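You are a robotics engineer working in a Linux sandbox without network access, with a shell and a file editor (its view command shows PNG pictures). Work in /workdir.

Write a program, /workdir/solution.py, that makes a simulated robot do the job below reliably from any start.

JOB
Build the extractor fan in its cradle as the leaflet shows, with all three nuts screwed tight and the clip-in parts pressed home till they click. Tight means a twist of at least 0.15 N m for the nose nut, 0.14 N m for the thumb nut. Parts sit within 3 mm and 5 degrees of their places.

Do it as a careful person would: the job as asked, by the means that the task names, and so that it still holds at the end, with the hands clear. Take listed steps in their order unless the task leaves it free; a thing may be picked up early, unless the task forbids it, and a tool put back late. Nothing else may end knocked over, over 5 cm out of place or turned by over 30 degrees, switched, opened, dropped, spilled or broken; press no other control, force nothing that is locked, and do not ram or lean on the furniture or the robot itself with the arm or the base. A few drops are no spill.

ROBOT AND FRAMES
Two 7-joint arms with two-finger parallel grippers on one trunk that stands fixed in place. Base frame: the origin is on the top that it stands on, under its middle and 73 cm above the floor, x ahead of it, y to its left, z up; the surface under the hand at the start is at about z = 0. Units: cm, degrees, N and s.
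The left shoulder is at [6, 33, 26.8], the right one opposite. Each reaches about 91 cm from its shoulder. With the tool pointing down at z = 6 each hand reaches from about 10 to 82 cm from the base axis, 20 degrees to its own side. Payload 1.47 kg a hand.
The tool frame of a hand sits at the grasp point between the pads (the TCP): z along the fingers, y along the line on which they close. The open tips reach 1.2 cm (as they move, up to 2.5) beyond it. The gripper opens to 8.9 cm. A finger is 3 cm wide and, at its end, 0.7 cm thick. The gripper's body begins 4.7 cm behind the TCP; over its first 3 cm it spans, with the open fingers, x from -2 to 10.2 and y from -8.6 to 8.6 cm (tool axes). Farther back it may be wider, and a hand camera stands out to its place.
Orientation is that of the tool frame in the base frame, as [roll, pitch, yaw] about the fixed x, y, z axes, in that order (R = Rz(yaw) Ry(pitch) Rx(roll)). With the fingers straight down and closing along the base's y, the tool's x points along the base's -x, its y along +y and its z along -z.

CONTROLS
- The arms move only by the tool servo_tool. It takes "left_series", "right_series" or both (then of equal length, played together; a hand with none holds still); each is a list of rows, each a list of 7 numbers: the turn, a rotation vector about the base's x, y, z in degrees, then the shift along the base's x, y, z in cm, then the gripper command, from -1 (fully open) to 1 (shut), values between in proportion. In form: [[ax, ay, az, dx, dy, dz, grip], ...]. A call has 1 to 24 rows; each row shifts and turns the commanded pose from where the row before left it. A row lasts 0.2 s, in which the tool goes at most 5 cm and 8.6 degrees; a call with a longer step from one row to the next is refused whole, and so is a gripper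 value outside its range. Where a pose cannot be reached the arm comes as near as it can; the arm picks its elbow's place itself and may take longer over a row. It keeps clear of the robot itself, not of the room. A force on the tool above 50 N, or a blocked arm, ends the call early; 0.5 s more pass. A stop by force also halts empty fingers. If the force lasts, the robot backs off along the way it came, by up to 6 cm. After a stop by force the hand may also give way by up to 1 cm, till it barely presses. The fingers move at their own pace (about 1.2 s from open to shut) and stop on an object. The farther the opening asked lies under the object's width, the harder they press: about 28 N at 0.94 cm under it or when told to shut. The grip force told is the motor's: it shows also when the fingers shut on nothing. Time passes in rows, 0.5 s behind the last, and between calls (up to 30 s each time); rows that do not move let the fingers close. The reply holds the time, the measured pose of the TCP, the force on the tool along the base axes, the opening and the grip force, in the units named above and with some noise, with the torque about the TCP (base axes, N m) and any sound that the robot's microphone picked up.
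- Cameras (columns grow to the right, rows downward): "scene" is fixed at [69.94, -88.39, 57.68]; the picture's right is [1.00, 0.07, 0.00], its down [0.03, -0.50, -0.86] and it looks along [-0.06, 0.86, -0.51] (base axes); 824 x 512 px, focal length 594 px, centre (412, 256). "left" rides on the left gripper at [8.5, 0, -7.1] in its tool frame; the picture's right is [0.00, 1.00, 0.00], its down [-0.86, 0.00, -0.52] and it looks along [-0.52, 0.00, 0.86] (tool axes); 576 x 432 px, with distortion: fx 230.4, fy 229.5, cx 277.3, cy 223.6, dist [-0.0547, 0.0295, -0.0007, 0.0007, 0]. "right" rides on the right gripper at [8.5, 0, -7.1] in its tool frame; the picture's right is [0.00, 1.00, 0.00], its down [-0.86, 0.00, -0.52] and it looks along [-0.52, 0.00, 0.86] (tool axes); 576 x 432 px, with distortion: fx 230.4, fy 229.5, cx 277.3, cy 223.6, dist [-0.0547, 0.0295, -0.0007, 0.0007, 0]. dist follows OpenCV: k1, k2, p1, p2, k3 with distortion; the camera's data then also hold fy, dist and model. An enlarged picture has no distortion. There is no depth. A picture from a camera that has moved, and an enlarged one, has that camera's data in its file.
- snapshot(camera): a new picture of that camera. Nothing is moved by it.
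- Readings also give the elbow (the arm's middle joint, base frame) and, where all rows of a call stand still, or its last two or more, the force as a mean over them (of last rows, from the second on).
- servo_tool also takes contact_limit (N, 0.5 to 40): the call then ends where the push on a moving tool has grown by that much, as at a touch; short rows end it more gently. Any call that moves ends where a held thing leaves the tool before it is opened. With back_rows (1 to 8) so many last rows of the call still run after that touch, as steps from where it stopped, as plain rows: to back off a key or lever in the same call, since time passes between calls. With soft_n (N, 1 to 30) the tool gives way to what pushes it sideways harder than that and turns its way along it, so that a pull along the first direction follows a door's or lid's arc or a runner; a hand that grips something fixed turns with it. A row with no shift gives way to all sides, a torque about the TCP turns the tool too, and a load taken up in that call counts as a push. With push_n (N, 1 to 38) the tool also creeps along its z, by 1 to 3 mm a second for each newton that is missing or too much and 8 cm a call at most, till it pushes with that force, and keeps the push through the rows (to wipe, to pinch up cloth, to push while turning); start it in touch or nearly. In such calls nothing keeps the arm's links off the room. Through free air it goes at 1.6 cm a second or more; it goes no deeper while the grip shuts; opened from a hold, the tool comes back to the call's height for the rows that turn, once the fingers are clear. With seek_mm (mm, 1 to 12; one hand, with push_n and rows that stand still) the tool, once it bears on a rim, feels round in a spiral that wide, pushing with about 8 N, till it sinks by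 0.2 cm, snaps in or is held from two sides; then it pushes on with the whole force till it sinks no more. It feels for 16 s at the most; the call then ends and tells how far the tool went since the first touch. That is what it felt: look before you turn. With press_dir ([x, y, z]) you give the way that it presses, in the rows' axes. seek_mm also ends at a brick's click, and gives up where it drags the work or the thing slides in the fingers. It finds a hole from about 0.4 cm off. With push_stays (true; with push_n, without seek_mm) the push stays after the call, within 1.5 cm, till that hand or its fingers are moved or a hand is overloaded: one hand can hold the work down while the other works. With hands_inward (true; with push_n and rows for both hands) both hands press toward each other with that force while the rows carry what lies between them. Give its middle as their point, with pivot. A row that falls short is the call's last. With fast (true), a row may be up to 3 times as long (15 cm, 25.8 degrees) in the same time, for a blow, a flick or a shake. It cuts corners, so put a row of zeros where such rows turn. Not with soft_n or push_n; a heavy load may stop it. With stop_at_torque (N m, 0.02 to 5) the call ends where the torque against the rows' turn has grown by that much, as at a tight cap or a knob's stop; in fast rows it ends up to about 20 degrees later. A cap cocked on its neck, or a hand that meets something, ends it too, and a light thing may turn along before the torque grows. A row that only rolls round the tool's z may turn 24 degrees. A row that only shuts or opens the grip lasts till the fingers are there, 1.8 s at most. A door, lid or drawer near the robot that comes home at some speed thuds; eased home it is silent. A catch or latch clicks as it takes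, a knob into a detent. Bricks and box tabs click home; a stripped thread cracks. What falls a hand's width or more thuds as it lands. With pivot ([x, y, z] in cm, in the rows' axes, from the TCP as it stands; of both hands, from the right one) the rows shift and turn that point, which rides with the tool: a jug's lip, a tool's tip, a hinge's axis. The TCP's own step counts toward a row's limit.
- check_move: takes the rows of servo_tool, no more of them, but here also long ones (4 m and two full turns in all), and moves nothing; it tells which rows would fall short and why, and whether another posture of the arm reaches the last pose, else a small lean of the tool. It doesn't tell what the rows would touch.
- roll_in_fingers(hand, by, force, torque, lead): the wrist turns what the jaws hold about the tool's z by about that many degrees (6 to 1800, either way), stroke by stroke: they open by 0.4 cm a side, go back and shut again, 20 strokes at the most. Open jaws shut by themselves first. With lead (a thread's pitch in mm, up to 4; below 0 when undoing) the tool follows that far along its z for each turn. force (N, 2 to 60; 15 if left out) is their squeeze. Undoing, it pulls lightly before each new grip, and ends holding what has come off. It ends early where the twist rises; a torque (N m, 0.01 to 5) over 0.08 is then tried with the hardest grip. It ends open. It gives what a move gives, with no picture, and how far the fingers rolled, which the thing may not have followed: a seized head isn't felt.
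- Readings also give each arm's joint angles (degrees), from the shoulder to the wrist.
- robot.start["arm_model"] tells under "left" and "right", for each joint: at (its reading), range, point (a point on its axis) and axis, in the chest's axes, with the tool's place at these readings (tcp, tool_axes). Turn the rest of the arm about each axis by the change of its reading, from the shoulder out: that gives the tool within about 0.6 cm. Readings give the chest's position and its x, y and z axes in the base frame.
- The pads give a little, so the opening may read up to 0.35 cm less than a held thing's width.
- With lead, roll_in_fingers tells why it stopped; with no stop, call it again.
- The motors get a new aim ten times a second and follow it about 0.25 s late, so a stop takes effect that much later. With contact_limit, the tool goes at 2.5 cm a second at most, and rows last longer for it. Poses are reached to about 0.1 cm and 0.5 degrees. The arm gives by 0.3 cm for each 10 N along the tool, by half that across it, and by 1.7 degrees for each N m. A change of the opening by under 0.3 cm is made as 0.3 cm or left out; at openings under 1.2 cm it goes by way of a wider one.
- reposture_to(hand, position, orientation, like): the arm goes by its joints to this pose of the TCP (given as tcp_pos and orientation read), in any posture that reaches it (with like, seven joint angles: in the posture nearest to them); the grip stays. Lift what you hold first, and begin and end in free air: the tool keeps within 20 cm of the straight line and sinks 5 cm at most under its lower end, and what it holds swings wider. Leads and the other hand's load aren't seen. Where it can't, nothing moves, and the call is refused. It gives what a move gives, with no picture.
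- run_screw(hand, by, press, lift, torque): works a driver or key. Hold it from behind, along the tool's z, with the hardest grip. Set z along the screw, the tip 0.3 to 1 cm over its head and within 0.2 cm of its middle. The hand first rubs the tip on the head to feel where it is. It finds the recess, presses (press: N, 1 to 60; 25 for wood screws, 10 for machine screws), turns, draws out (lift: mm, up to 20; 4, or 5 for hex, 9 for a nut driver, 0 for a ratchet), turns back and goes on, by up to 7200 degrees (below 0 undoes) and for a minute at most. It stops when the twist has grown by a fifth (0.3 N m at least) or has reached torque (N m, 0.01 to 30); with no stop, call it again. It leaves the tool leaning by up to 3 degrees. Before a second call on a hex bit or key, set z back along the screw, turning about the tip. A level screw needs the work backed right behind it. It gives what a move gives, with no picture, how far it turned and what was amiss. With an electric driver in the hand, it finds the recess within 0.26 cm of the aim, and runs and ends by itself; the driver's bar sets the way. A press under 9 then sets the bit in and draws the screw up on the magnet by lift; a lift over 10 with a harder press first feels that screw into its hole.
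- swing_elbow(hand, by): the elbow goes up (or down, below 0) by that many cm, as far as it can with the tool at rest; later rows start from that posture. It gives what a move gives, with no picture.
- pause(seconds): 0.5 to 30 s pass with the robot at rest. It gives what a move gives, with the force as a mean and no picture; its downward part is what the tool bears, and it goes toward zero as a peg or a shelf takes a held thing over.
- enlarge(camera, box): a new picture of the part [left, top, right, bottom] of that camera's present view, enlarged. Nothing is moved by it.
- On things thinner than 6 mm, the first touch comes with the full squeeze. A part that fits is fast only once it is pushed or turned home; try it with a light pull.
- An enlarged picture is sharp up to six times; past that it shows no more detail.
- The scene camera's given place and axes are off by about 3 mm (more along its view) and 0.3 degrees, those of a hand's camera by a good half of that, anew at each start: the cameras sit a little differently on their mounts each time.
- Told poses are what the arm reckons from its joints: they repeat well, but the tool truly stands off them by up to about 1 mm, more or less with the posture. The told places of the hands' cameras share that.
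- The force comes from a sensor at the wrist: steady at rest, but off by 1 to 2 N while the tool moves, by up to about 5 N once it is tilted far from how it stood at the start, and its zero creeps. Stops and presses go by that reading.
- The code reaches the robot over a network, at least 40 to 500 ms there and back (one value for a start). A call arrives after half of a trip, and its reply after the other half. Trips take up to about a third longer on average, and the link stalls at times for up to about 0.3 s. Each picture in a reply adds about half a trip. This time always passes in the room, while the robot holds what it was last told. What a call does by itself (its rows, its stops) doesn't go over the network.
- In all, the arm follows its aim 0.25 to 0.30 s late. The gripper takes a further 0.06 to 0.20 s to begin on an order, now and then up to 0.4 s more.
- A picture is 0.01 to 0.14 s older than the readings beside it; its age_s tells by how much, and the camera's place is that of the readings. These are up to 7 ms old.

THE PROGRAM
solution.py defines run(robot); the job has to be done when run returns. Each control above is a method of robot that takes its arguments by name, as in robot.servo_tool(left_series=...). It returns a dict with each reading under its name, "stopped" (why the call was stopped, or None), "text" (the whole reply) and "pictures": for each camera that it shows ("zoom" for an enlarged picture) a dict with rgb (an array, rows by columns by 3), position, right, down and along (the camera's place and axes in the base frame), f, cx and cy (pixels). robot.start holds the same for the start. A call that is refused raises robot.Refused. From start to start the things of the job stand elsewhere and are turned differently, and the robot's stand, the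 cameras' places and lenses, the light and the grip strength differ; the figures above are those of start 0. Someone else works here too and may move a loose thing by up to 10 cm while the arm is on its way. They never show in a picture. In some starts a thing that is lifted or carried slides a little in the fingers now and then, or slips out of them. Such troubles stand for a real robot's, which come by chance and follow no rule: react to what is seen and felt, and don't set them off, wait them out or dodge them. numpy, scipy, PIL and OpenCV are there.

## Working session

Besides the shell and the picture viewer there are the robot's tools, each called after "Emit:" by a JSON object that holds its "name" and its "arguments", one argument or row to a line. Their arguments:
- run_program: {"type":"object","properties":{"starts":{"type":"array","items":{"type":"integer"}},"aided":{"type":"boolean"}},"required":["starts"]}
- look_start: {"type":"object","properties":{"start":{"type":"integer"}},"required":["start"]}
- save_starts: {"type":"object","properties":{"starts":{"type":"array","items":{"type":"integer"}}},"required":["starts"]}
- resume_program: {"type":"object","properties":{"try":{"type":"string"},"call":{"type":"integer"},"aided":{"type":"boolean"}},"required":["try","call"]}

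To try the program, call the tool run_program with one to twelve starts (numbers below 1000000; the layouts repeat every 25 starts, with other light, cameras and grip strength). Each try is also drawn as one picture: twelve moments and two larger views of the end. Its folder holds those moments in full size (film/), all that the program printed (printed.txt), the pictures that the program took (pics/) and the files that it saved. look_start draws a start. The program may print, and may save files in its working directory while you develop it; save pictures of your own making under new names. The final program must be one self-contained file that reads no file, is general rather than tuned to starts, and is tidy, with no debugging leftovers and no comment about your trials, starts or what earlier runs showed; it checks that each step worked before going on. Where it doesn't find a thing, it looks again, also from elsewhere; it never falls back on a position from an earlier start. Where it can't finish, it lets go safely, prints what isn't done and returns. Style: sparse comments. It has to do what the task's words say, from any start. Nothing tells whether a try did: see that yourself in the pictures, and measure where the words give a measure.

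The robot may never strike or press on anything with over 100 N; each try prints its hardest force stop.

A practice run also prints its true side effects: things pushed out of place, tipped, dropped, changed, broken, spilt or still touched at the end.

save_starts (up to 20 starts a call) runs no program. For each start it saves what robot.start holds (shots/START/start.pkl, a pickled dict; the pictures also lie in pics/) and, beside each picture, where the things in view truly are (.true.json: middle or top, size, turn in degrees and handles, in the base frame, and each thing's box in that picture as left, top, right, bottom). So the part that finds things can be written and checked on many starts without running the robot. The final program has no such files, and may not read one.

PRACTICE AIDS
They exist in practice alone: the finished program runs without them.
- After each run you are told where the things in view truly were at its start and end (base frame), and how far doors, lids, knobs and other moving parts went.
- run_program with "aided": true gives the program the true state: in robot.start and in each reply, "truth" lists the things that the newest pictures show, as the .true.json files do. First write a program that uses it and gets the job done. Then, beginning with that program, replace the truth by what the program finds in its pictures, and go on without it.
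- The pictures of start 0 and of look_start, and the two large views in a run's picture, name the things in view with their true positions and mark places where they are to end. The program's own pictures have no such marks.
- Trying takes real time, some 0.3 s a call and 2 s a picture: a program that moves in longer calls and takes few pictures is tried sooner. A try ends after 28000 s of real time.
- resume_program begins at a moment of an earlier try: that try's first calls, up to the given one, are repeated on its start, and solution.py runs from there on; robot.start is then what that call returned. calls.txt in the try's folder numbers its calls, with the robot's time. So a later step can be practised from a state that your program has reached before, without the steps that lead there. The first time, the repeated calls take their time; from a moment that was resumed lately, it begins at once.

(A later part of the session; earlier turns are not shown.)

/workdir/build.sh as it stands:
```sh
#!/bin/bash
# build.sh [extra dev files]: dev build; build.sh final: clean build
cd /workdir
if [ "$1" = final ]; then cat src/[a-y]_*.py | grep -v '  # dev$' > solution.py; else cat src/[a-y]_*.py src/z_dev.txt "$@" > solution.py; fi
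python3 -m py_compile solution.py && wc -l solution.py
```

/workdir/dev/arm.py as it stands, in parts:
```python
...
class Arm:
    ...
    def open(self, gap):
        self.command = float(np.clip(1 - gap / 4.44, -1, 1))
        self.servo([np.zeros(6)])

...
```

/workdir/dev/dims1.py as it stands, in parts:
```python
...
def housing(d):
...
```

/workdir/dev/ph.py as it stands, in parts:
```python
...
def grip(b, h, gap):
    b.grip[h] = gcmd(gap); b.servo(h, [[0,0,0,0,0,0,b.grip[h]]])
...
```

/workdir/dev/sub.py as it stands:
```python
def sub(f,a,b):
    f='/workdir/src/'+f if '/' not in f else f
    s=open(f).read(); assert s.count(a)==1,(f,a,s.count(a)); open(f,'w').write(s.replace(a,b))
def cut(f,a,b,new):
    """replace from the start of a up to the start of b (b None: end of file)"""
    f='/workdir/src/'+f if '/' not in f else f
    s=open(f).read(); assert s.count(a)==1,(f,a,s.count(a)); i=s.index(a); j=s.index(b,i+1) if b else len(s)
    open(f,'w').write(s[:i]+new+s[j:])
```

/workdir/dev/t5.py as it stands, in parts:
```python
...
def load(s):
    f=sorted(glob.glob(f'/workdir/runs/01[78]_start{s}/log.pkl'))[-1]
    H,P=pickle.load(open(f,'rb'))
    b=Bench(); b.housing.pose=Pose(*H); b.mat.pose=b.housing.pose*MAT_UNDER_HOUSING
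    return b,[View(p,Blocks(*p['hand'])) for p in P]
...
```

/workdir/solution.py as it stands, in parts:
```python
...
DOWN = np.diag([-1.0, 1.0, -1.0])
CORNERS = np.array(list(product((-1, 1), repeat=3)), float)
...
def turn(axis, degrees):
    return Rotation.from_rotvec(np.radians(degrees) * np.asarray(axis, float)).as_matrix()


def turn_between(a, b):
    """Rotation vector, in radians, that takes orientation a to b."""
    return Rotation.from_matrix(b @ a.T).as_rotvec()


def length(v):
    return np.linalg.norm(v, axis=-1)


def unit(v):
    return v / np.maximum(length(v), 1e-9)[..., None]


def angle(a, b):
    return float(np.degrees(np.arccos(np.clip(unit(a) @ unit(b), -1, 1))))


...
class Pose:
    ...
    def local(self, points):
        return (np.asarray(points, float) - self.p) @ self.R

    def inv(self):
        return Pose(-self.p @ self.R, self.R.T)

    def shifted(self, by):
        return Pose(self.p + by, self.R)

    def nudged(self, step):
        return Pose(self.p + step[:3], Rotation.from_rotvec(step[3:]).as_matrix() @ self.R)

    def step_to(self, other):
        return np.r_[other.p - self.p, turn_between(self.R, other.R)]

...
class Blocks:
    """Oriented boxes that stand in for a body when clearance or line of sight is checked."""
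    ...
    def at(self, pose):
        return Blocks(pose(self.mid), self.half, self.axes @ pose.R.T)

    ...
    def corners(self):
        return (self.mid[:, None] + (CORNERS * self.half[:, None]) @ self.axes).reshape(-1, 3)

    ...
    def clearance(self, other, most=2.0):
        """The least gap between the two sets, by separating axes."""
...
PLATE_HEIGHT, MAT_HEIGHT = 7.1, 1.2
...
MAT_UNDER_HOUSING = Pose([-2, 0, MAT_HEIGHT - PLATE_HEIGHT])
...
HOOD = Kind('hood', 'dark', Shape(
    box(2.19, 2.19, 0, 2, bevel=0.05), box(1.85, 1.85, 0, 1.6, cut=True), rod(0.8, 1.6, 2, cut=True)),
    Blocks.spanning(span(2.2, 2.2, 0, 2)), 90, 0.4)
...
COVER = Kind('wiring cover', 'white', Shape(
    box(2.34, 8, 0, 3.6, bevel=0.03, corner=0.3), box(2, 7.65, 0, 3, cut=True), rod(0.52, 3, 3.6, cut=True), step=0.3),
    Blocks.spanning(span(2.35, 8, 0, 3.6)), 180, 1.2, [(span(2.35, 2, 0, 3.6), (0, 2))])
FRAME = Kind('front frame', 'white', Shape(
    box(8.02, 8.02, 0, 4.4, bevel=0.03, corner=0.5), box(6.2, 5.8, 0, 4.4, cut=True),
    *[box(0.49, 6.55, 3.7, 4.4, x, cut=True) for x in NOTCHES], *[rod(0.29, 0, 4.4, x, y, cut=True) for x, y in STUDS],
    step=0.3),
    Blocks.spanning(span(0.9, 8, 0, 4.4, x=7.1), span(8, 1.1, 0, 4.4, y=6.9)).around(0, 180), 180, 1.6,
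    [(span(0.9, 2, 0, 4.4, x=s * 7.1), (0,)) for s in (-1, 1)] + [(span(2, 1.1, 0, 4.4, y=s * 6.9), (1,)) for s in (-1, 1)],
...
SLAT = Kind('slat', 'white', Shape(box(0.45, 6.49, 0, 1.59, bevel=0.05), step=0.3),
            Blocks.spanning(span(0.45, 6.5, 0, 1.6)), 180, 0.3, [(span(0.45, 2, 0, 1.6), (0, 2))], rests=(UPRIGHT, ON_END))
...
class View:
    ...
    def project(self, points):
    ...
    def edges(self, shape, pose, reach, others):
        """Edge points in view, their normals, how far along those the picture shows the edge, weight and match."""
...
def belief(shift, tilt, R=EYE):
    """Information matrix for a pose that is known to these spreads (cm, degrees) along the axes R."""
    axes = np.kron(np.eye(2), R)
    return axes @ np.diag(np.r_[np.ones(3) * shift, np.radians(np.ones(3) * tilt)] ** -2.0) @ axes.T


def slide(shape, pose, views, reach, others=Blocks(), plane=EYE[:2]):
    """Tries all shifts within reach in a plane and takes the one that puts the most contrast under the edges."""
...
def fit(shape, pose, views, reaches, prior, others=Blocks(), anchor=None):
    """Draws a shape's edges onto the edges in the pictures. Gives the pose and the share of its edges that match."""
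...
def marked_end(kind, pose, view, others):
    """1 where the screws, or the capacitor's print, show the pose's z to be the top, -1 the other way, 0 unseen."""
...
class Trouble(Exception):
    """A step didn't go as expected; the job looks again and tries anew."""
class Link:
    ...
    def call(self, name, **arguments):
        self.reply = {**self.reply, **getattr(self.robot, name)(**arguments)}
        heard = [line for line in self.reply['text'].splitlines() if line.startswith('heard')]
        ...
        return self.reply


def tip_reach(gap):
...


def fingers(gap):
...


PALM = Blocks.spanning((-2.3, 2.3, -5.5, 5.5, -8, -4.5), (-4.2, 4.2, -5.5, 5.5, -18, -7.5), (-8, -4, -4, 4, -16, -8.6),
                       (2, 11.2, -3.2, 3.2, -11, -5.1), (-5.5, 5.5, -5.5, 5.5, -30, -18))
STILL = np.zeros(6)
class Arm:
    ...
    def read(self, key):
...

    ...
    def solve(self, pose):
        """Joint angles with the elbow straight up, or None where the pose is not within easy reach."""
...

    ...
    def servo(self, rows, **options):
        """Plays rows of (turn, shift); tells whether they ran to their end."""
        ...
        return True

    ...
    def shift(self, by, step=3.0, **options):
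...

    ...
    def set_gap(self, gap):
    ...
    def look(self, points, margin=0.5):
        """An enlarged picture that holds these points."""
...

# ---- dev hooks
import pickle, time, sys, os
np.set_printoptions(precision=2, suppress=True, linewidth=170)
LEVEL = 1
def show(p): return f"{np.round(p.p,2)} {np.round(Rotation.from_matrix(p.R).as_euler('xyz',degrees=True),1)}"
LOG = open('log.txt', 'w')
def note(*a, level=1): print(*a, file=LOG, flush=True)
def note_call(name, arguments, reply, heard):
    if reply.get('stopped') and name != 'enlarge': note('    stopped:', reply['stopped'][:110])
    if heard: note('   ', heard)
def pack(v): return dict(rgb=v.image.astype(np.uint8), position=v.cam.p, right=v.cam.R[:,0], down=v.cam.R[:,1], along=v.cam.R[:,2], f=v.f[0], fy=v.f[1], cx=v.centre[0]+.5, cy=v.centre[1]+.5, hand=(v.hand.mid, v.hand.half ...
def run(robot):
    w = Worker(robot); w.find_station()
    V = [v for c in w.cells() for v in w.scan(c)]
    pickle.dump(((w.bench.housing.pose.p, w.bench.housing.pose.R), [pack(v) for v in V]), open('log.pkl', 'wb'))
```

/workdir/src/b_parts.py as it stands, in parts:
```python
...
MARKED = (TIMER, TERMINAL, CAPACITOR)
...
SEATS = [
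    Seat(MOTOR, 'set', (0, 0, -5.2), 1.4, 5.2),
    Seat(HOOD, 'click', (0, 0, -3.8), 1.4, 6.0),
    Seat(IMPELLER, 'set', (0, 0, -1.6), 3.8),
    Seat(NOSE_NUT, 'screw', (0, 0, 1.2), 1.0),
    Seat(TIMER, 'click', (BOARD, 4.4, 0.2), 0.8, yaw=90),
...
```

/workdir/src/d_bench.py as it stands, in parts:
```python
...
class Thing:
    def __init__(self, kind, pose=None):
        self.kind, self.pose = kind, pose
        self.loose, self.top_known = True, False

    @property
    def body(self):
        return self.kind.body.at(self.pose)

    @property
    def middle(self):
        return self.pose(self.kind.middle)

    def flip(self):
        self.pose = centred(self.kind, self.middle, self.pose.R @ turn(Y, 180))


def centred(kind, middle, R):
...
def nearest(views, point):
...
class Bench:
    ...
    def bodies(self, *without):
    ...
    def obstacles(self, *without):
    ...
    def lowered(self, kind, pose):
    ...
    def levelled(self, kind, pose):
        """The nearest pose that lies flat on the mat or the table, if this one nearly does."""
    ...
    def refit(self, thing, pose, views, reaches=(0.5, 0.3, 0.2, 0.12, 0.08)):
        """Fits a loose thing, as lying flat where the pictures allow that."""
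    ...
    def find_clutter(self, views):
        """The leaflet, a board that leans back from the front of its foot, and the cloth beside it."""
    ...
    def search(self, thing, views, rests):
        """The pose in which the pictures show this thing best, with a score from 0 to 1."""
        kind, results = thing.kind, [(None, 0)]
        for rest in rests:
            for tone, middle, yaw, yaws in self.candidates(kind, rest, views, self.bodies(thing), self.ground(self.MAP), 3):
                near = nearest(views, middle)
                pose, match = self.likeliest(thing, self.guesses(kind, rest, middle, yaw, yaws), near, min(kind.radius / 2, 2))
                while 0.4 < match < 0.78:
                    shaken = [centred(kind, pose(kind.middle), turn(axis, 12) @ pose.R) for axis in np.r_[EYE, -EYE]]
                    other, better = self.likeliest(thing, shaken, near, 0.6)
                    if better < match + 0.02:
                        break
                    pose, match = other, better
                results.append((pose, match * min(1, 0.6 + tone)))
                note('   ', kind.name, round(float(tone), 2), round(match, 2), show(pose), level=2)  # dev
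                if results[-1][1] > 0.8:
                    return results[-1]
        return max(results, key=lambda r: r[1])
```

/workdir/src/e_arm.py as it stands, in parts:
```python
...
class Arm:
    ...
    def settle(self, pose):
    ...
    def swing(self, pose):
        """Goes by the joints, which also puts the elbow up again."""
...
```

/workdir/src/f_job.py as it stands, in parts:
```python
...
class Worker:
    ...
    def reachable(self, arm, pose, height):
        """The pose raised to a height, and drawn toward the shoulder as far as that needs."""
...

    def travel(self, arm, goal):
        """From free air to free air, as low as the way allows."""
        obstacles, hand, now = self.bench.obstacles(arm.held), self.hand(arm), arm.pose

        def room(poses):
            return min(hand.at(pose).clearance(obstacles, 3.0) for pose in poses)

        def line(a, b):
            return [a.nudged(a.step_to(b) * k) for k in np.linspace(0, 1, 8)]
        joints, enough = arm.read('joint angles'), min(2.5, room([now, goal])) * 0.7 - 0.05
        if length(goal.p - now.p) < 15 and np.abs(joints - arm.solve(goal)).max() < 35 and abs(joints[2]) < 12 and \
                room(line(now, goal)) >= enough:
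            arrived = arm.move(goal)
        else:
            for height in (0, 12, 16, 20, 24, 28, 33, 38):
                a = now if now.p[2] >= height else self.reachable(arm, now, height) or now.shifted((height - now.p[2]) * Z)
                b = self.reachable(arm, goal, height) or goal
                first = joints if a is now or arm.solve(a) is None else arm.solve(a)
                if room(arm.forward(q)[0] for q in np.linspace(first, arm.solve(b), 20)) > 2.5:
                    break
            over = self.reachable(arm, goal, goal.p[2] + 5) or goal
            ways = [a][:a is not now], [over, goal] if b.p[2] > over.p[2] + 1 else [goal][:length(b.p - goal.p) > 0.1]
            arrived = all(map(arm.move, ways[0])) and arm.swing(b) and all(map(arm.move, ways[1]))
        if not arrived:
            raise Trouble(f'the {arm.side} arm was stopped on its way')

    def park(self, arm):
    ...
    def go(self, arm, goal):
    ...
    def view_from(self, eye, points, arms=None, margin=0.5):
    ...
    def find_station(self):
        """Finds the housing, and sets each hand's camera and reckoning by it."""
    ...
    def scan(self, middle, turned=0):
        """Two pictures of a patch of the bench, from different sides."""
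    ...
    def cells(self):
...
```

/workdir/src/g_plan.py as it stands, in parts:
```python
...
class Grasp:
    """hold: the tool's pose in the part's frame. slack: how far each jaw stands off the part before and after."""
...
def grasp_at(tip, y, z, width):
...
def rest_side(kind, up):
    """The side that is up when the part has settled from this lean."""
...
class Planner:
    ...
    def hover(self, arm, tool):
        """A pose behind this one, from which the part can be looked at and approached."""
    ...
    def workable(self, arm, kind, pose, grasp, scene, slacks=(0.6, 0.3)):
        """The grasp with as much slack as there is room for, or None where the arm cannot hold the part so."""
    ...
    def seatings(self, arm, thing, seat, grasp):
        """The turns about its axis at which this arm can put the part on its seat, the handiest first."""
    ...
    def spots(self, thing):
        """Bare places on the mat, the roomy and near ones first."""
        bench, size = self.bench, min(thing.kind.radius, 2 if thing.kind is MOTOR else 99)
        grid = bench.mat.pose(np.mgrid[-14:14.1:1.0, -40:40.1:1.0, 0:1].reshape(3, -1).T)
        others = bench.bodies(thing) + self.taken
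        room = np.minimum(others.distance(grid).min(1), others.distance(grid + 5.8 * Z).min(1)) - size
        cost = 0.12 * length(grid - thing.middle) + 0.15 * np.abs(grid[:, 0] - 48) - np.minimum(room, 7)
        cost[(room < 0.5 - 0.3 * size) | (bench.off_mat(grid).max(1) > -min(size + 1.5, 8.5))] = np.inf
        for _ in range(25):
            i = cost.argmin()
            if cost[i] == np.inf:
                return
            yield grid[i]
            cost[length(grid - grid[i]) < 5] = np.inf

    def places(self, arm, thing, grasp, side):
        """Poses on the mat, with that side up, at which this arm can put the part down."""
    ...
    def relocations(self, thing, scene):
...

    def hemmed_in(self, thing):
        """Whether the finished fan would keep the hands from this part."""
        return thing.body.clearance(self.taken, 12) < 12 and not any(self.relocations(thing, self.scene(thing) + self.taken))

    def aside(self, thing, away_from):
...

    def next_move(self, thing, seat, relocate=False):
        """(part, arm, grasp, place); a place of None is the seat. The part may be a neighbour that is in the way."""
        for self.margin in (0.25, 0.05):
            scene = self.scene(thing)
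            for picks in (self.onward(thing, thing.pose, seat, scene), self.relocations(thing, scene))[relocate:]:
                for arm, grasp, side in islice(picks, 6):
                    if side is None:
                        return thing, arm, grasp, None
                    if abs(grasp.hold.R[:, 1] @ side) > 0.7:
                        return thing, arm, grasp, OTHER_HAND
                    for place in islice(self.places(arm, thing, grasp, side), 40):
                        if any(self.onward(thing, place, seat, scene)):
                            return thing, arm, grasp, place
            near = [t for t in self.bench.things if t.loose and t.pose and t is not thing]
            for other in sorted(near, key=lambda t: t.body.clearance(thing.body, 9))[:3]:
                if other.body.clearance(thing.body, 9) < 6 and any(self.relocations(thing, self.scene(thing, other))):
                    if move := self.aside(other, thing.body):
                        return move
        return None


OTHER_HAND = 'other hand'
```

```bash
cd /workdir && python3 - <<'EOF'
exec(open('/workdir/dev/sub.py').read())
sub('d_bench.py',"self.loose, self.top_known = True, False","self.loose, self.top_known, self.views = True, False, []")
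sub('d_bench.py',"""    def flip(self):""","""    @property
    def flat(self):
        up = np.abs(self.pose.R[2])
        return up.max() > 0.997 or self.kind.round and up[2] < 0.07

    def forget(self):
        self.last_seen = self.middle if self.pose else self.last_seen
        self.pose, self.top_known, self.views = None, False, []

    def flip(self):""")
sub('d_bench.py',"""        self.kind, self.pose = kind, pose
""","""        self.kind, self.pose, self.last_seen = kind, None, None
""")
sub('d_bench.py',"def __init__(self, kind, pose=None):","def __init__(self, kind):")
sub('d_bench.py',"results.append((pose, match * min(1, 0.6 + tone)))","results.append((pose, match * min(1, 0.6 + tone) * (1 if rest is rests[0] or kind is SLAT else 0.88)))")
sub('g_plan.py',"""        cost = 0.12 * length""","""        room[length(grid - next((t.middle for t in bench.things if t.kind is FRAME and t.pose), 0)) < 9] = -9
        cost = 0.12 * length""")
open('src/h_hand.py','w').write('''

# ---------------------------------------------------------------- finding, taking and putting down

class Handler(Worker):
    def __init__(self, robot):
        super().__init__(robot)
        self.planner = None

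    def side_views(self, middle, radius, way):
        for yaw in (20, 200):
            eye = middle + (1 + radius / 10) * (16 * Z + 12 * turn(Z, yaw) @ way)
            yield self.view_from(eye, middle + CORNERS * radius * [1, 1, 0.5], margin=1)

    def locate(self, views):
        """Checks the loose parts that these pictures cover, and looks in them for those that are missing."""
        bench = self.bench
        loose = [thing for thing in bench.things if thing.loose]
        for thing in loose:
            if thing.pose and (near := nearest(views, thing.middle)):
                if bench.refit(thing, thing.pose, near)[1] < 0.45:
                    thing.forget()
        for thing in loose:
            if not thing.pose:
                pose, score = bench.search(thing, views, thing.kind.rests)
                if 0.3 < score < 0.62:
                    close = list(self.side_views(pose(thing.kind.middle), thing.kind.radius + 2, Y))
                    pose, score = bench.search(thing, close, thing.kind.rests)
                thing.pose = pose if score > 0.55 else None
                note('found', thing.kind.name, round(score, 2), pose and show(pose))  # dev

    def survey(self, turned=0):
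        views = [view for cell in self.cells() for view in self.scan(cell, turned)]
        self.locate(views)
        if not turned:
            self.bench.find_clutter(views)

    def find_missing(self):
        """Looks where missing parts were last seen, then all over the bench and from other sides."""
        def missing():
            return [thing for thing in self.bench.things if not thing.pose]
        for thing in missing():
            if thing.last_seen is not None and not thing.pose:
                self.locate(self.scan(thing.last_seen * [1, 1, 0] + MAT_HEIGHT * Z, 60))
        for turned in (0, 90):
            if missing():
                self.survey(turned)

    def confirm(self, thing, views):
        """Brings a loose part's pose up to date from new pictures; tells whether it lay as believed."""
        pose, match = self.bench.refit(thing, thing.pose, views)
        note('  confirm', thing.kind.name, round(match, 2), show(pose), np.round(thing.pose.step_to(pose)[:3], 2))  # dev
        if match < 0.45:
            thing.forget()
            raise Trouble(f'the {thing.kind.name} is not where it was')
        if thing.views and not thing.flat:
            both, match = self.bench.refit(thing, thing.pose, thing.views + views, (0.2, 0.12, 0.08))
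            pose = both if match > 0.6 else pose
        same = length(pose(thing.kind.middle) - thing.middle) < 0.5 and angle(pose.R[2], thing.pose.R[2]) < 8
        thing.pose = pose
        if thing.kind in MARKED:
            end = sum(marked_end(thing.kind, pose, view, self.bench.bodies(thing)) for view in views)
            note('  top', end)  # dev
            if end < 0:
                thing.flip()
            thing.top_known |= end != 0
            return same and end >= 0
        if thing.kind is SLAT and pose.R[2, 2] < -0.1:
            thing.flip()
        return same

    def inspect(self, thing):
        """A closer look at a part that leans, or whose top is not yet known."""
        axis, views = thing.pose.R[:, 2], []
        if thing.flat and (thing.top_known or thing.kind not in MARKED) or thing.views:
            return
        way = unit(axis * [1, 1, 0]) if abs(axis[2]) < 0.7 else Y
        for view in self.side_views(thing.middle, thing.kind.radius, way):
            views.append(view)
        self.confirm(thing, views)
        thing.views = views

    def check_grip(self, arm):
        if abs(arm.gap + 0.1 - arm.grasp.width) > 0.35:
            raise Trouble(f'the {arm.held.kind.name} is not between the jaws')

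    def take(self, arm, thing, grasp):
        """From just behind the grasp pose: closes in, shuts the jaws, and notes how the part then sits in them."""
        tool = thing.pose * grasp.hold
        arm.move(tool.shifted(-2.5 * tool.R[:, 2]), contact_limit=8)
        if not arm.move(tool, 0.5, contact_limit=5):
            if length(arm.pose.p - tool.p) > 0.35:
                arm.shift(-4 * tool.R[:, 2])
                thing.forget()
                raise Trouble(f'the jaws met something on their way to the {thing.kind.name}')
            arm.shift(0.1 * Z)
        elif length(arm.pose.p - tool.p) > 0.12:
            arm.move(tool, contact_limit=5)
        arm.set_gap(0)
        hold, y = thing.pose.inv() * arm.pose, grasp.hold.R[:, 1]
        hold = hold.nudged(np.r_[y * (y @ (grasp.hold.p - hold.p)), np.cross(hold.R[:, 1], y)])
        arm.held, arm.grasp, thing.views = thing, Grasp(hold, grasp.width, grasp.slack), []
        note('  took', thing.kind.name, arm.side, round(arm.gap, 2), round(grasp.width, 2))  # dev
        self.check_grip(arm)

    def pick(self, arm, thing, grasp):
        arm.set_gap(grasp.opening)
        self.go(arm, self.planner.hover(arm, thing.pose * grasp.hold))
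        if not self.confirm(thing, [arm.look(thing.body.corners, 1.0)]):
            return False
        self.take(arm, thing, grasp)
        hand, others = self.hand(arm), self.bench.bodies(thing)
        way = max((Z, -arm.pose.R[:, 2]), key=lambda way: min(
            hand.at(arm.pose.shifted(k * way)).clearance(others, 0.1) for k in (1, 2.5, 4)))
        arm.shift(4 * way, 1.0, contact_limit=12)
        self.check_grip(arm)
        return True

    def check_hold(self, arm, view, depth=0.05):
        """Fits the held part in a picture of its own hand, allowing for its having slid in the jaws."""
        thing, tool = arm.held, arm.pose
        self.check_grip(arm)
        shape, believed = thing.kind.shape, tool * arm.grasp.hold.inv()
        lever = tool([0, 0, 1.8]) - believed.p
        pose, match = fit(shape, believed, [view], (0.25, 0.15, 0.1, 0.06), belief([0.15, 0.05, depth], [0.7, 2, 0.7], tool.R, lever))
        slid = [fit(shape, slide(shape, believed.nudged(np.r_[np.cross(lever, spin), spin]), [view], 1.0, plane=tool.R.T[[0, 2]] * [[0.3], [1]]),
                    [view], (0.4, 0.3, 0.2, 0.15, 0.1, 0.06), belief([0.3, 0.05, 0.3], [1.5, 8, 1], tool.R, lever))
                for spin in np.outer([0, -0.2, 0.2] if match < 0.6 else [0], tool.R[:, 1])]
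        other, better = max(slid, key=lambda f: f[1])
        note('  hold', round(match, 2), held_step(believed, pose, tool), '| free', round(better, 2), held_step(believed, other, tool))  # dev
        keep(view, 'hold', thing.kind, pose)  # dev
        if better > match + 0.12:
            pose, match = other, better
        if match > 0.35:
            arm.grasp.hold = pose.inv() * tool
        thing.pose = tool * arm.grasp.hold.inv()

    def let_go(self, arm, slack):
        thing = arm.held
        thing.pose = arm.pose * arm.grasp.hold.inv()
        arm.set_gap(arm.grasp.width + 2 * slack)
        arm.held = None
        arm.move(self.planner.hover(arm, arm.pose) or arm.pose.shifted(-4 * arm.pose.R[:, 2]), 1.5)
        return thing

    def put_down(self, arm, place):
        thing, planned = arm.held, place * arm.grasp.hold
        self.go(arm, self.reachable(arm, planned, planned.p[2] + 3) or planned)
        self.check_hold(arm, arm.look((arm.pose * arm.grasp.hold.inv())(thing.kind.body.corners)))
        tool = place * arm.grasp.hold
        if arm.solve(tool) is None or PALM.at(tool).clearance(self.bench.obstacles(thing)) < 0.2:
            tool = planned
        if not arm.move(tool.shifted(0.6 * Z), contact_limit=5) and arm.pose.p[2] > tool.p[2] + 1:
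            self.planner.taken += thing.kind.body.at(place)
            arm.shift(5 * Z)
            raise Trouble('the spot is not bare')
        arm.move(tool.shifted(-0.6 * Z), 0.15, contact_limit=3)
        note('  down', np.round(arm.pose.p - tool.p, 2))  # dev
        self.let_go(arm, 0.6)
        thing.pose = self.bench.levelled(thing.kind, thing.pose) or thing.pose
        self.confirm(thing, [arm.look(thing.body.corners, 1.0)])

    def put_down_anyhow(self, arm):
        thing = arm.held
        thing.pose = arm.pose * arm.grasp.hold.inv()
        for side in (Z, rest_side(thing.kind, thing.pose.R[2])):
            for place in self.planner.places(arm, thing, arm.grasp, side):
                return self.put_down(arm, place)
        upright = turn(Z, 150 * arm.sign) @ DOWN @ arm.grasp.hold.R.T
        return self.put_down(arm, self.bench.lowered(thing.kind, centred(thing.kind, next(self.planner.spots(thing)), upright)))

    def hand_over(self, giver):
        """Passes a long part that lay on its side to the other hand, which takes it from its top."""
        taker, thing = self.other(giver), giver.held
        kind, hold = thing.kind, giver.grasp.hold
        for grasp, pose in self.planner.hand_overs(giver, taker):
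            self.go(giver, pose * hold)
            self.check_hold(giver, giver.look((giver.pose * hold.inv())(kind.body.corners)))
            taker.set_gap(grasp.opening)
            tool = thing.pose * grasp.hold
            self.travel(taker, tool.shifted(-7 * tool.R[:, 2]), self.hand(giver).at(giver.pose))
            view = taker.look(thing.body.corners)
            seen, match = fit(kind.shape, thing.pose, [view], (0.4, 0.3, 0.2, 0.1), belief(0.15, 1),
                              (fingers(giver.gap) + PALM).at(giver.pose))
            note('  hand-over', round(match, 2), np.round(thing.pose.step_to(seen)[:3], 2))  # dev
            keep(view, 'over', kind, seen)  # dev
            thing.pose = seen if match > 0.45 else thing.pose
            self.take(taker, thing, grasp)
            self.let_go(giver, 0.8)
            if taker.grasp.hold.R[2, 2] > 0:
                taker.grasp.hold = centred(kind, kind.middle, turn(Y, 180)) * taker.grasp.hold
            return self.put_down_anyhow(taker)
        raise Trouble(f'the hands cannot meet to turn the {kind.name}')

    def shift_part(self, thing, arm, grasp, place):
        if self.pick(arm, thing, grasp):
            self.hand_over(arm) if place is OTHER_HAND else self.put_down(arm, place)
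''')
sub('f_job.py','def travel(self, arm, goal):','def travel(self, arm, goal, more=Blocks()):')
sub('f_job.py','self.bench.obstacles(arm.held), self.hand(arm), arm.pose','self.bench.obstacles(arm.held) + more, self.hand(arm), arm.pose')
sub('g_plan.py',"""    def hemmed_in(self""","""    def hand_overs(self, giver, taker):
        \"\"\"The taker's grasp and the part's pose, with both hands leaning toward each other over the bench.\"\"\"
        kind, hold, scene = giver.held.kind, giver.grasp.hold, self.scene(giver.held)
        along, half = np.sign(hold.p[1]) * Y, kind.body.half[0]
        for height, x, y, yaw in product((14, 19, 25), (44, 50, 38), (8, 0, 16), (0, 180)):
            lean = turn(X, -45 * giver.sign) @ turn(Z, 90 + yaw) @ DOWN
            pose = centred(kind, np.array([x, y, height]), lean @ hold.R.T)
            z = np.sign(pose.R[1, 2]) * taker.sign * -Z
            for sign in (1, -1) if z[2] < 0 or kind is SLAT else ():
                grasp = grasp_at(kind.middle - 0.7 * along + z * (half[2] - 0.3), sign * X, z, 2 * half[0])
                hands = PALM.at(pose * hold), PALM.at(pose * grasp.hold)
                if hands[0].clearance(hands[1]) > 1 and self.workable(giver, kind, pose, giver.grasp, scene, [0.8]) and \\
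                        (roomy := self.workable(taker, kind, pose, grasp, scene, [0.8])):
                    yield roomy, pose

    def hemmed_in(self""")
open('src/i_build.py','w').write('''

# ---------------------------------------------------------------- putting together

class Builder(Handler):
    def __init__(self, robot):
        super().__init__(robot)
        self.todo = list(SEATS)

    def sight_base(self, seat, views, pose=None, depth=0.1):
        """Where this hand sees the part that bears the seat."""
        base = self.bench.base(seat)
        seen, match = fit(base.kind.shape, pose or base.pose, views, (0.3, 0.2, 0.12, 0.08, 0.06),
                          belief([0.15, 0.15, depth], [0.15, 0.15, 0.4]), self.bench.bodies(base))
        note('  base', round(match, 2), np.round((seen * seat.pose).p - (base.pose * seat.pose).p, 2), np.round(np.degrees(base.pose.step_to(seen)[3:]), 2))  # dev
        keep(views[-1], 'base', base.kind, seen, self.bench.bodies(base))  # dev
        return seen if match > 0.35 else pose or base.pose

    def insert(self, arm, seat):
        """Brings the held part past the mouth of its seat, and gives its place as this hand sees it."""
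        thing, base = arm.held, self.bench.base(seat)
        offset = seat.pose * self.planner.seatings(arm, thing, seat, arm.grasp)[0]

        def tool(height):
            return (seen * offset).shifted(height * Z) * arm.grasp.hold

        def height():
            return arm.pose.p[2] - tool(0).p[2]

        def close_up():
            points = np.r_[(arm.pose * arm.grasp.hold.inv())(thing.kind.body.corners), (seen * offset)(thing.kind.body.corners)]
            return arm.look(points, 1.0)
        seen = base.pose
        self.go(arm, self.reachable(arm, tool(seat.clear + 1.5), 0) or tool(seat.clear + 0.5))
        view = close_up()
        self.check_hold(arm, view)
        wide = arm.look(base.body.corners)
        seen = self.sight_base(seat, [wide, view])
        if PALM.at(tool(0)).clearance(self.bench.obstacles(thing)) < 0.2 or arm.solve(tool(0)) is None or \\
                fingers(arm.gap).at(tool(0)).clearance(self.bench.bodies(thing)) < -0.15:
            raise Trouble(f'the {thing.kind.name} has slid too far in the jaws')
        arm.move(tool(seat.clear + 0.4))
        for attempt in range(6):
            if not arm.move(tool(seat.entry + 0.25), 0.5, contact_limit=6) and height() > seat.entry + 0.5:
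                break
            arm.settle(tool(seat.entry + 0.25))
            arm.shift(-(seat.entry + 0.4) * Z, 0.15, contact_limit=4)
            note('  lowered', round(height(), 2), 'of', seat.entry, np.round((arm.pose.p - tool(0).p)[:2], 2), arm.read('ft_force'))  # dev
            self.check_grip(arm)
            if height() < seat.entry - 0.22:
                return seen * offset
            # On the rim both heights are known, so a picture gives the sideways error alone.
            arm.grasp.hold = Pose((height() - seat.entry) * -Z) * arm.grasp.hold
            view = close_up()
            self.check_hold(arm, view, 0.01)
            seen = self.sight_base(seat, [view], seen, 0.01)
            if attempt:
                arm.servo([STILL] * 2, push_n=10, seek_mm=1.5 * attempt)
                note('  sought', round(height(), 2), np.round((arm.pose.p - tool(0).p)[:2], 2), self.link.reply['text'][-330:])  # dev
                if height() < seat.entry - 0.22:
                    return seen * offset
            arm.shift(0.4 * Z)
        arm.move(tool(seat.clear + 1.5))
        raise Trouble(f'the {thing.kind.name} does not go in')

    def push(self, arm, depth, force):
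        arm.shift(-depth * Z, 0.1, contact_limit=force)
        note('  pushed', force, np.round(arm.pose.p, 2), arm.read('ft_force'), 'clicks', self.link.clicks)  # dev

    def press(self, arm, thing):
        """Presses a part home with the fingertips."""
        gap = 2.0 if thing.kind is HOOD else 0.0
        tool = Pose([*thing.middle[:2], thing.body.corners[:, 2].max() + tip_reach(gap)], arm.pose.R)
        arm.set_gap(gap)
        arm.move(tool.shifted(1.2 * Z))
        self.push(arm, 2.8, 40)
        arm.shift(5 * Z)

    def screw(self, arm, place):
        """Runs a nut down in long strokes, then tightens it with the hardest grip."""
        arm.shift(-0.1 * Z)
        for _ in range(16):
            rows = int((arm.sign * arm.read('joint angles')[6] + 120) // 20)
            free = arm.servo([[0, 0, -20, 0, 0, -0.1 / 18]] * rows, stop_at_torque=0.1)
            note('  stroke', rows, np.round((arm.pose * arm.grasp.hold.inv()).p - place.p, 2), arm.read('ft_force'), arm.read('wrist_torque'))  # dev
            self.check_grip(arm)
            if not free:
                break
            centre = arm.pose.p - [0, 0, 0.02]
            arm.set_gap(arm.grasp.width + 0.8)
            arm.servo([[0, 0, 24, 0, 0, 0]] * int((120 - arm.sign * arm.read('joint angles')[6]) // 24))
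            arm.settle(Pose([*place.p[:2], centre[2]], turn(Z, Pose(R=arm.pose.R @ DOWN).yaw) @ DOWN))
            arm.set_gap(0)
        reply = self.link.call('roll_in_fingers', hand=arm.side, by=360, force=15, torque=0.25, lead=1.0)
        note('  roll', reply['stopped'], reply['text'][-200:], np.round((arm.pose * arm.grasp.hold.inv()).p - place.p, 2))  # dev

    def verify(self, arm, thing, place):
        """Whether a picture shows the part at its place."""
        view = arm.look(thing.kind.body.at(place).corners, 1.0)
        pose, match = fit(thing.kind.shape, place, [view], (0.4, 0.25, 0.15, 0.08), belief([0.05, 0.05, 0.4], [2, 2, 2]),
                          self.bench.bodies(thing))
        error = place.step_to(pose)
        note('  verify', round(match, 2), np.round(error[:3], 2), np.round(np.degrees(error[3:]), 1))  # dev
        keep(view, 'verify', thing.kind, pose, self.bench.bodies(thing))  # dev
        return match > 0.35 and length(error[:3]) < 0.25 and angle(pose.R[:, 2], Z) < 4

    def fasten(self, arm, seat):
        clicks = self.link.clicks
        place = self.insert(arm, seat)
        if seat.fix == 'screw':
            self.screw(arm, place)
        else:
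            self.push(arm, seat.entry + 0.8, 22 if seat.fix == 'click' else 8)
        thing = self.let_go(arm, 0.25)
        thing.pose = place
        if seat.fix == 'click' and self.link.clicks == clicks:
            self.press(arm, thing)
        self.verify(arm, thing, place)
        thing.loose = False

    def mount(self, seat):
        for _ in range(10):
            things = [t for t in self.bench.things if t.kind is seat.kind and t.loose and t.pose]
            if not things:
                raise Trouble(f'the {seat.kind.name} is not to be seen')
            thing = min(things, key=lambda t: t.pose.tilt // 10 * 100 + t.middle[0] * (-1 if seat.pose.p[0] > 6 else 1))
            self.inspect(thing)
            move = self.planner.next_move(thing, seat)
            if not move:
                raise Trouble(f'no hand gets at the {seat.kind.name}')
            part, arm, grasp, place = move
            note(f"t={self.link.reply['time_s']:.0f}", part.kind.name, arm.side, 'slack', grasp.slack, 'lean', round(angle((part.pose * grasp.hold).R[:, 2], -Z)), '->', show(place) if isinstance(place, Pose) else place)  # dev
            if place is not None:
                self.shift_part(*move)
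            elif self.pick(arm, thing, grasp):
                return self.fasten(arm, seat)
        raise Trouble(f'the {seat.kind.name} cannot be brought to its seat')

    def recover(self):
        for arm in self.arms:
            if arm.held and abs(arm.gap + 0.1 - arm.grasp.width) > 0.35:
                self.let_go(arm, 0.6).forget()
            elif arm.held:
                self.put_down_anyhow(arm)
        self.find_missing()

    def build(self):
        if not self.planner:
            self.find_station()
            self.planner = Planner(self.bench, self.arms)
            self.survey()
        while self.todo:
            checkpoint(self)  # dev
            seat = self.todo[0]
            for attempt in range(4):
                try:
                    self.recover()
                    if seat.kind is COVER:
                        self.clear_surroundings()
                    self.mount(seat)
                    break
                except Trouble as trouble:
                    note('TROUBLE', trouble)  # dev
                    if attempt == 3:
                        raise
            self.todo.pop(0)

    def clear_surroundings(self):
        """Moves aside what the fan would shield from the hands once it is taller."""
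        for thing in self.bench.things:
            if thing.loose and thing.pose and thing.kind not in (COVER, FRAME) and self.planner.hemmed_in(thing):
                if move := self.planner.aside(thing, self.planner.taken):
                    self.shift_part(*move)


def run(robot):
    builder = Builder(robot)
    builder = resumed(builder)  # dev
    try:
        builder.build()
    except Trouble as trouble:
        print(f'Stopped: {trouble}. Not fitted:', ', '.join(seat.kind.name for seat in builder.todo))
    for arm in builder.arms:
        builder.park(arm)
''')
open('src/z_dev.txt','w').write('''

# ---- dev hooks
import pickle, time, sys, os, json
np.set_printoptions(precision=2, suppress=True, linewidth=170)
CFG = json.load(open('/workdir/dev/cfg.json')) if os.path.exists('/workdir/dev/cfg.json') else {}
def show(p): return f"{np.round(p.p,2)} {np.round(Rotation.from_matrix(p.R).as_euler('xyz',degrees=True),1)}"
LOG = open('log.txt', 'w'); CALLS = [0]; KEPT = [0]
def note(*a, level=1):
    if level <= 1: print(*a, file=LOG, flush=True)
def note_call(name, arguments, reply, heard):
    CALLS[0] += 1
    s = reply.get('stopped')
    if s and name != 'enlarge' and 'as much as was asked' not in s and 'amount asked' not in s: note('    stopped:', name, s[:130])
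    if heard: note('   ', heard)
def held_step(a, b, tool):
    g = a.local(tool([0, 0, 1.8]))
    return f"{np.round((b(g)-a(g))@tool.R,2)} {np.round(np.degrees(turn_between(a.R,b.R))@tool.R,1)}"
def keep(view, what, kind, pose, others=Blocks()):
    im = view.image.astype(np.uint8)[:, :, ::-1].copy()
    P, N, d, _, w = view.edges(kind.shape, pose, 0.08, others)
    for p, ww in zip(view.project(P), w):
        cv2.circle(im, (int(round(p[0]*16)), int(round(p[1]*16))), 20, (0, 255, 0) if ww > 0.4 else (0, 0, 255), -1, cv2.LINE_AA, 4)
    KEPT[0] += 1; cv2.imwrite(f'k{KEPT[0]:03d}_{what}_{kind.name.split()[-1]}.jpg', im, [1, 80])
    LOG.write(f'  [k{KEPT[0]}]\\n') if CFG.get('marks') else 0
def pack(v): return dict(rgb=v.image.astype(np.uint8), position=v.cam.p, right=v.cam.R[:,0], down=v.cam.R[:,1], along=v.cam.R[:,2], f=v.f[0], fy=v.f[1], cx=v.centre[0]+.5, cy=v.centre[1]+.5, hand=(v.hand.mid, v.hand.half, v.hand.axes))
def checkpoint(b):
    P = lambda p: p and (p.p, p.R)
    B = lambda k: (k.mid, k.half, k.axes)
    start = b.link.robot.start
    state = dict(n=len(SEATS)-len(b.todo), calls=CALLS[0], housing=P(b.bench.housing.pose), clutter=B(b.bench.clutter),
                 things=[(P(t.pose), t.loose, t.top_known) for t in b.bench.things],
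                 arms=[(a.offset, P(a.skew), a.command) for a in b.arms],
                 start=FIRST[0] or {k: v for k, v in start.items()})
    pickle.dump(state, open(f"ck{state['n']:02d}.pkl", 'wb'))
    note(f"== step {state['n']} {b.todo[0].kind.name} call {CALLS[0]} t={b.link.reply['time_s']:.0f}")
    if state['n'] >= CFG.get('stop', 99): raise Trouble('dev stop')
FIRST = [None]
_Builder = Builder
def Builder(robot):
    return _Builder(robot) if robot.start['time_s'] < 1 else robot
def resumed(b):
    if isinstance(b, _Builder): return b
    robot = b; state = pickle.load(open(CFG['resume'], 'rb'))
    class Proxy:
        start = state['start']
        def __getattr__(self, k): return getattr(robot, k)
    b = _Builder(Proxy()); FIRST[0] = state['start']; CALLS[0] = state['calls']
    b.link.reply = {**state['start'], **robot.start}
    b.link.call('pause', seconds=0.5)
    b.bench.housing.pose = Pose(*state['housing']); b.bench.mat.pose = b.bench.housing.pose * MAT_UNDER_HOUSING
    b.bench.clutter = Blocks(*state['clutter'])
    for t, (p, loose, top) in zip(b.bench.things, state['things']): t.pose, t.loose, t.top_known = p and Pose(*p), loose, top
    for a, (o, s, c) in zip(b.arms, state['arms']): a.offset, a.skew, a.command = o, Pose(*s), c
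    b.planner = Planner(b.bench, b.arms); b.todo = SEATS[state['n']:]
    return b
''')
EOF
echo '{"stop": 4}' > dev/cfg.json; ./build.sh; python3 -m pyflakes solution.py 2>/dev/null | head; head -12 runs/018_start3/calls.txt | cut -c1-150
```

```text
1656 solution.py
1 5.1 s reposture_to
2 7.9 s reposture_to
3 8.1 s enlarge
4 12.2 s reposture_to
5 12.3 s enlarge
6 15.2 s reposture_to
7 15.3 s enlarge
8 20.5 s reposture_to
9 23.4 s reposture_to
10 23.6 s enlarge
11 27.6 s reposture_to
12 27.8 s enlarge
```

Emit:
{"name": "run_program", "arguments": {
  "starts": [3]
}}

```text
start 3: the program crashed; ended at 0 s after 0 calls; force stops 0; side effects: none; picture: runs/019_start3/film.png
truly, at the start (base frame, cm): fan motor middle [68.5, 18.8, 4.9], turned -8.0 degrees; impeller middle [41.9, 14.1, 2.6], turned -16.0 degrees; front frame middle [47.6, -26.8, 3.4], turned 88.0 degrees; motor hood middle [54.8, 16.0, 2.2], turned 90.0 degrees; nose nut middle [68.7, 26.5, 2.2], turned -161.0 degrees; terminal block middle [42.5, -44.0, 2.0], turned 153.0 degrees; capacitor middle [35.2, -37.4, 0.9], turned 170.0 degrees; timer module middle [29.2, -34.8, 0.6], turned -113.0 degrees; wiring cover middle [62.3, -29.5, 3.0], turned 90.0 degrees; pilot lens middle [68.8, -31.3, 2.0], turned 142.0 degrees; thumb nut middle [63.3, 12.0, 2.1], turned 90.0 degrees; thumb nut middle [63.3, 17.2, 2.1], turned 90.0 degrees; grille slat middle [62.3, 27.5, 2.0], turned 90.0 degrees; grille slat middle [57.8, 27.5, 2.0], turned 90.0 degrees; grille slat middle [53.3, 27.5, 2.0], turned 90.0 degrees; grille slat middle [48.8, 27.5, 2.0], turned 90.0 degrees
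truly, at the end (base frame, cm): fan motor middle [68.5, 18.8, 4.9], turned -8.0 degrees; impeller middle [41.9, 14.1, 2.6], turned -16.0 degrees; front frame middle [47.6, -26.8, 3.4], turned 88.0 degrees; motor hood middle [54.8, 16.0, 2.2], turned 90.0 degrees; nose nut middle [68.7, 26.5, 2.2], turned -161.0 degrees; terminal block middle [42.5, -44.0, 2.0], turned 153.0 degrees; capacitor middle [35.2, -37.4, 0.9], turned 170.0 degrees; timer module middle [29.2, -34.8, 0.6], turned -113.0 degrees; wiring cover middle [62.3, -29.5, 3.0], turned 90.0 degrees; pilot lens middle [68.8, -31.3, 2.0], turned 142.0 degrees; thumb nut middle [63.3, 12.0, 2.1], turned 90.0 degrees; thumb nut middle [63.3, 17.2, 2.1], turned 90.0 degrees; grille slat middle [62.3, 27.5, 2.0], turned 90.0 degrees; grille slat middle [57.8, 27.5, 2.0], turned 90.0 degrees; grille slat middle [53.3, 27.5, 2.0], turned 90.0 degrees; grille slat middle [48.8, 27.5, 2.0], turned 90.0 degrees
Traceback (most recent call last):
  File "solution.py", line 1596, in run
    builder.build()
    ~~~~~~~~~~~~~^^
  File "solution.py", line 1565, in build
    self.find_station()
    ~~~~~~~~~~~~~~~~~^^
  File "solution.py", line 985, in find_station
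    self.go(arm, self.reachable(arm, Pose(eye - R @ arm.mount.p, R), 0))
    ~~~~~~~^^^^^^^^^^^^^^^^^^^^^^^^^^^^^^^^^^^^^^^^^^^^^^^^^^^^^^^^^^^^^
  File "solution.py", line 953, in go
    self.park(self.other(arm))
    ~~~~~~~~~^^^^^^^^^^^^^^^^^
  File "solution.py", line 950, in park
    self.travel(arm, rest)
    ~~~~~~~~~~~^^^^^^^^^^^
  File "solution.py", line 942, in travel
    ways = [a][:a is not now], [over, goal] if b.p[2] > over.p[2] + 1 else [goal][:length(b.p - goal.p) > 0.1]
                                                                           ~~~~~~^^^^^^^^^^^^^^^^^^^^^^^^^^^^^
TypeError: slice indices must be integers or None or have an __index__ method
```

```bash
cd /workdir && python3 - <<'EOF'
exec(open('/workdir/dev/sub.py').read())
cut('f_job.py',"            ways = [a][:a is not now]","        if not arrived:","""            descent = [pose for pose in (over, goal) if pose.p[2] < b.p[2] - 0.1]
            arrived = (a is now or arm.move(a)) and arm.swing(b) and all(map(arm.move, descent))
""")
sub('f_job.py',"b = self.reachable(arm, goal, height) or goal","b = goal if goal.p[2] > height - 0.5 else self.reachable(arm, goal, height) or goal")
sub('g_plan.py',"[relocate:]:","")
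sub('g_plan.py',"self.relocations(thing, scene))\n                for","self.relocations(thing, scene)):\n                for")
sub('g_plan.py',"def next_move(self, thing, seat, relocate=False):","def next_move(self, thing, seat):")
EOF
./build.sh
```

```text
1656 solution.py
```

Emit:
{"name": "run_program", "arguments": {
  "starts": [3]
}}

```text
start 3: the program ran to its end; ended at 410 s after 236 calls; force stops 0; side effects: none; picture: runs/020_start3/film.png
truly, at the start (base frame, cm): fan motor middle [68.5, 18.8, 4.9], turned -8.0 degrees; impeller middle [41.9, 14.1, 2.6], turned -16.0 degrees; front frame middle [47.6, -26.8, 3.4], turned 88.0 degrees; motor hood middle [54.8, 16.0, 2.2], turned 90.0 degrees; nose nut middle [68.7, 26.5, 2.2], turned -161.0 degrees; terminal block middle [42.5, -44.0, 2.0], turned 153.0 degrees; capacitor middle [35.2, -37.4, 0.9], turned 170.0 degrees; timer module middle [29.2, -34.8, 0.6], turned -113.0 degrees; wiring cover middle [62.3, -29.5, 3.0], turned 90.0 degrees; pilot lens middle [68.8, -31.3, 2.0], turned 142.0 degrees; thumb nut middle [63.3, 12.0, 2.1], turned 90.0 degrees; thumb nut middle [63.3, 17.2, 2.1], turned 90.0 degrees; grille slat middle [62.3, 27.5, 2.0], turned 90.0 degrees; grille slat middle [57.8, 27.5, 2.0], turned 90.0 degrees; grille slat middle [53.3, 27.5, 2.0], turned 90.0 degrees; grille slat middle [48.8, 27.5, 2.0], turned 90.0 degrees
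truly, at the end (base frame, cm): fan motor middle [55.3, -7.5, 5.6], turned -89.0 degrees; impeller middle [55.3, -7.6, 6.9], turned -85.0 degrees; front frame middle [47.6, -26.8, 3.4], turned 88.0 degrees; motor hood middle [55.3, -7.5, 4.3], turned -91.0 degrees; nose nut middle [55.3, -7.5, 9.2], turned 156.0 degrees; terminal block middle [42.5, -44.0, 2.0], turned 153.0 degrees; capacitor middle [35.2, -37.4, 0.9], turned 170.0 degrees; timer module middle [29.2, -34.8, 0.6], turned -113.0 degrees; wiring cover middle [62.3, -29.5, 3.0], turned 90.0 degrees; pilot lens middle [68.8, -31.3, 2.0], turned 142.0 degrees; thumb nut middle [63.3, 12.0, 2.1], turned 90.0 degrees; thumb nut middle [63.3, 17.2, 2.1], turned 90.0 degrees; grille slat middle [62.3, 27.5, 2.0], turned 90.0 degrees; grille slat middle [57.8, 27.5, 2.0], turned 90.0 degrees; grille slat middle [53.3, 27.5, 2.0], turned 90.0 degrees; grille slat middle [48.8, 27.5, 2.0], turned 90.0 degrees
Stopped: dev stop. Not fitted: timer module, capacitor, terminal block, wiring cover, front frame, thumb nut, thumb nut, pilot lens, slat, slat, slat, slat, slat
```

```bash
cd /workdir; grep -v '^found' runs/020_start3/log.txt | cut -c1-250; ls runs/020_start3/k*.jpg | wc -l
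```

```text
== step 0 motor call 39 t=78
t=78 motor left slack 0.6 lean 0 -> None
  confirm motor 0.86 [68.54 18.8   1.18] [-0.  -0.  -7.7] [0.04 0.04 0.02]
  took motor left 3.6 3.6
  hold 0.81 [0.01 0.09 0.  ] [ 0.  -0.1  0.1] | free 0.85 [0.02 0.1  0.01] [ 0.2 -0.5  0. ]
  base 0.94 [ 0.04 -0.01 -0.  ] [ 0.04  0.03 -0.1 ]
  lowered 0.01 of 1.4 [-0.01  0.02] [-0.8  0.5 -0.1]
  pushed 8 [55.29 -7.45  5.97] [-0.2  0.4 -2.1] clicks 0
  verify 0.78 [ 0.01 -0.02  0.  ] [ 0.   0.4 -0.2]
== step 1 hood call 64 t=131
t=131 hood right slack 0.6 lean 0 -> None
  confirm hood 0.91 [54.83 15.93  1.18] [-0.  -0.  90.1] [ 0.03 -0.04 -0.  ]
  took hood right 4.4 4.4
  hold 0.84 [ 0.06 -0.06 -0.02] [-0.  -0.5 -0.1] | free 0.86 [ 0.07 -0.08 -0.03] [ 0.3 -0.5  0.5]
  base 0.91 [ 0.01  0.03 -0.01] [ 0.01 -0.02  0.12]
  lowered 0.16 of 1.4 [ 0.02 -0.  ] [-0.2  0.   1.4]
  pushed 22 [55.2  -7.56  6.2 ] [-1.2 -0.3  2.3] clicks 0
    ['heard: snap']
  pushed 40 [55.48 -7.34  7.77] [-11.7  -4.4  29. ] clicks 1
    stopped: servo_tool stopped in row 2 (right hand): the held thing left the tool; the commanded pose is now the measured one
  verify 0.92 [0.03 0.   0.06] [-0.1 -0.5 -0.4]
== step 2 impeller call 95 t=187
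t=187 impeller left slack 0.6 lean 0 -> None
  confirm impeller 0.86 [41.95 14.07  1.2 ] [ 0.   0.  39.9] [ 0.07 -0.02 -0.04]
  took impeller left 3.4 3.3
  hold 0.83 [0.06 0.1  0.01] [-0.1 -0.3 -0.2] | free 0.84 [0.06 0.11 0.01] [-0.1 -0.2 -0. ]
  base 0.94 [ 0.03 -0.02 -0.01] [ 0.02 -0.07 -0.04]
  lowered 0.01 of 3.8 [ 0.07 -0.04] [-0.9  0.9  2.5]
  pushed 8 [55.38 -7.49  9.67] [ 0.2 -0.1  0.7] clicks 1
  verify 0.82 [ 0.08 -0.03  0.1 ] [ 0.2  0.  -0.6]
== step 3 nose nut call 122 t=230
t=230 nose nut left slack 0.6 lean 0 -> None
  confirm nose nut 0.69 [68.71 26.41  1.18] [-0.   0.  -0.1] [-0.01 -0.04 -0.  ]
  took nose nut left 2.76 2.74
  hold 0.68 [0.1  0.06 0.02] [ 0.  -0.1 -0. ] | free 0.75 [-0.08  0.08  0.26] [-0.3 -5.7  0. ]
  base 0.91 [ 0.05 -0.02 -0.01] [ 0.   -0.02 -0.08]
  lowered 0.58 of 1.0 [0.1  0.04] [ 0.6  0.  -0.2]
  stroke 6 [-0.08  0.13  0.55] [0.5 0.  2.2] [0.06 0.06 0.03]
  stroke 10 [-0.04  0.01  0.52] [ 0.7  2.1 -0.2] [0.06 0.07 0.02]
  stroke 10 [-0.09  0.02  0.4 ] [-0.5 -0.2 -0.2] [0.1  0.11 0.03]
  stroke 10 [-0.04  0.07  0.34] [0.3 2.9 1.6] [0.19 0.07 0.03]
  stroke 10 [-0.03 -0.03  0.26] [0.  2.9 2.2] [0.06 0.06 0.02]
  stroke 10 [-0.11  0.04  0.22] [0.  0.1 2.4] [0.   0.01 0.  ]
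  stroke 10 [-0.06  0.06  0.17] [0.2 0.5 2.3] [0.   0.05 0.  ]
  stroke 10 [-0.1   0.03  0.1 ] [0.  1.7 2.3] [-0.02  0.12  0.02]
  stroke 10 [-0.07  0.06 -0.  ] [0.  2.5 2. ] [ 0.21  0.13 -0.01]
  stroke 10 [-0.1   0.04 -0.13] [ 0.6  0.3 -0.4] [ 0.07 -0.1   0.  ]
  stroke 11 [-0.08  0.03 -0.13] [0.3 1.6 1.7] [-0.04  0.03 -0.01]
  stroke 10 [ 0.15  0.11 -0.18] [ 0.7  1.2 -0.7] [ 0.1   0.05 -0.08]
    stopped: roll_in_fingers the twist at the wrist rose to the torque asked for
  roll the twist at the wrist rose to the torque asked for , 54.9]
chest position: [-0.0, -0.0, 26.81]
chest axes: [[1.0, 0.0, 0.0], [0.0, 1.0, 0.0], [0.0, 0.0, 1.0]]
fingers rolled: 10.0
strokes: 2
stopped: the twist at the wrist rose to the torque asked for [ 0.15  0.06 -0.2 ]
  verify 0.71 [ 0.01 -0.04  0.1 ] [-0.7  1.8 -0. ]
== step 4 timer module call 235 t=406
12
```

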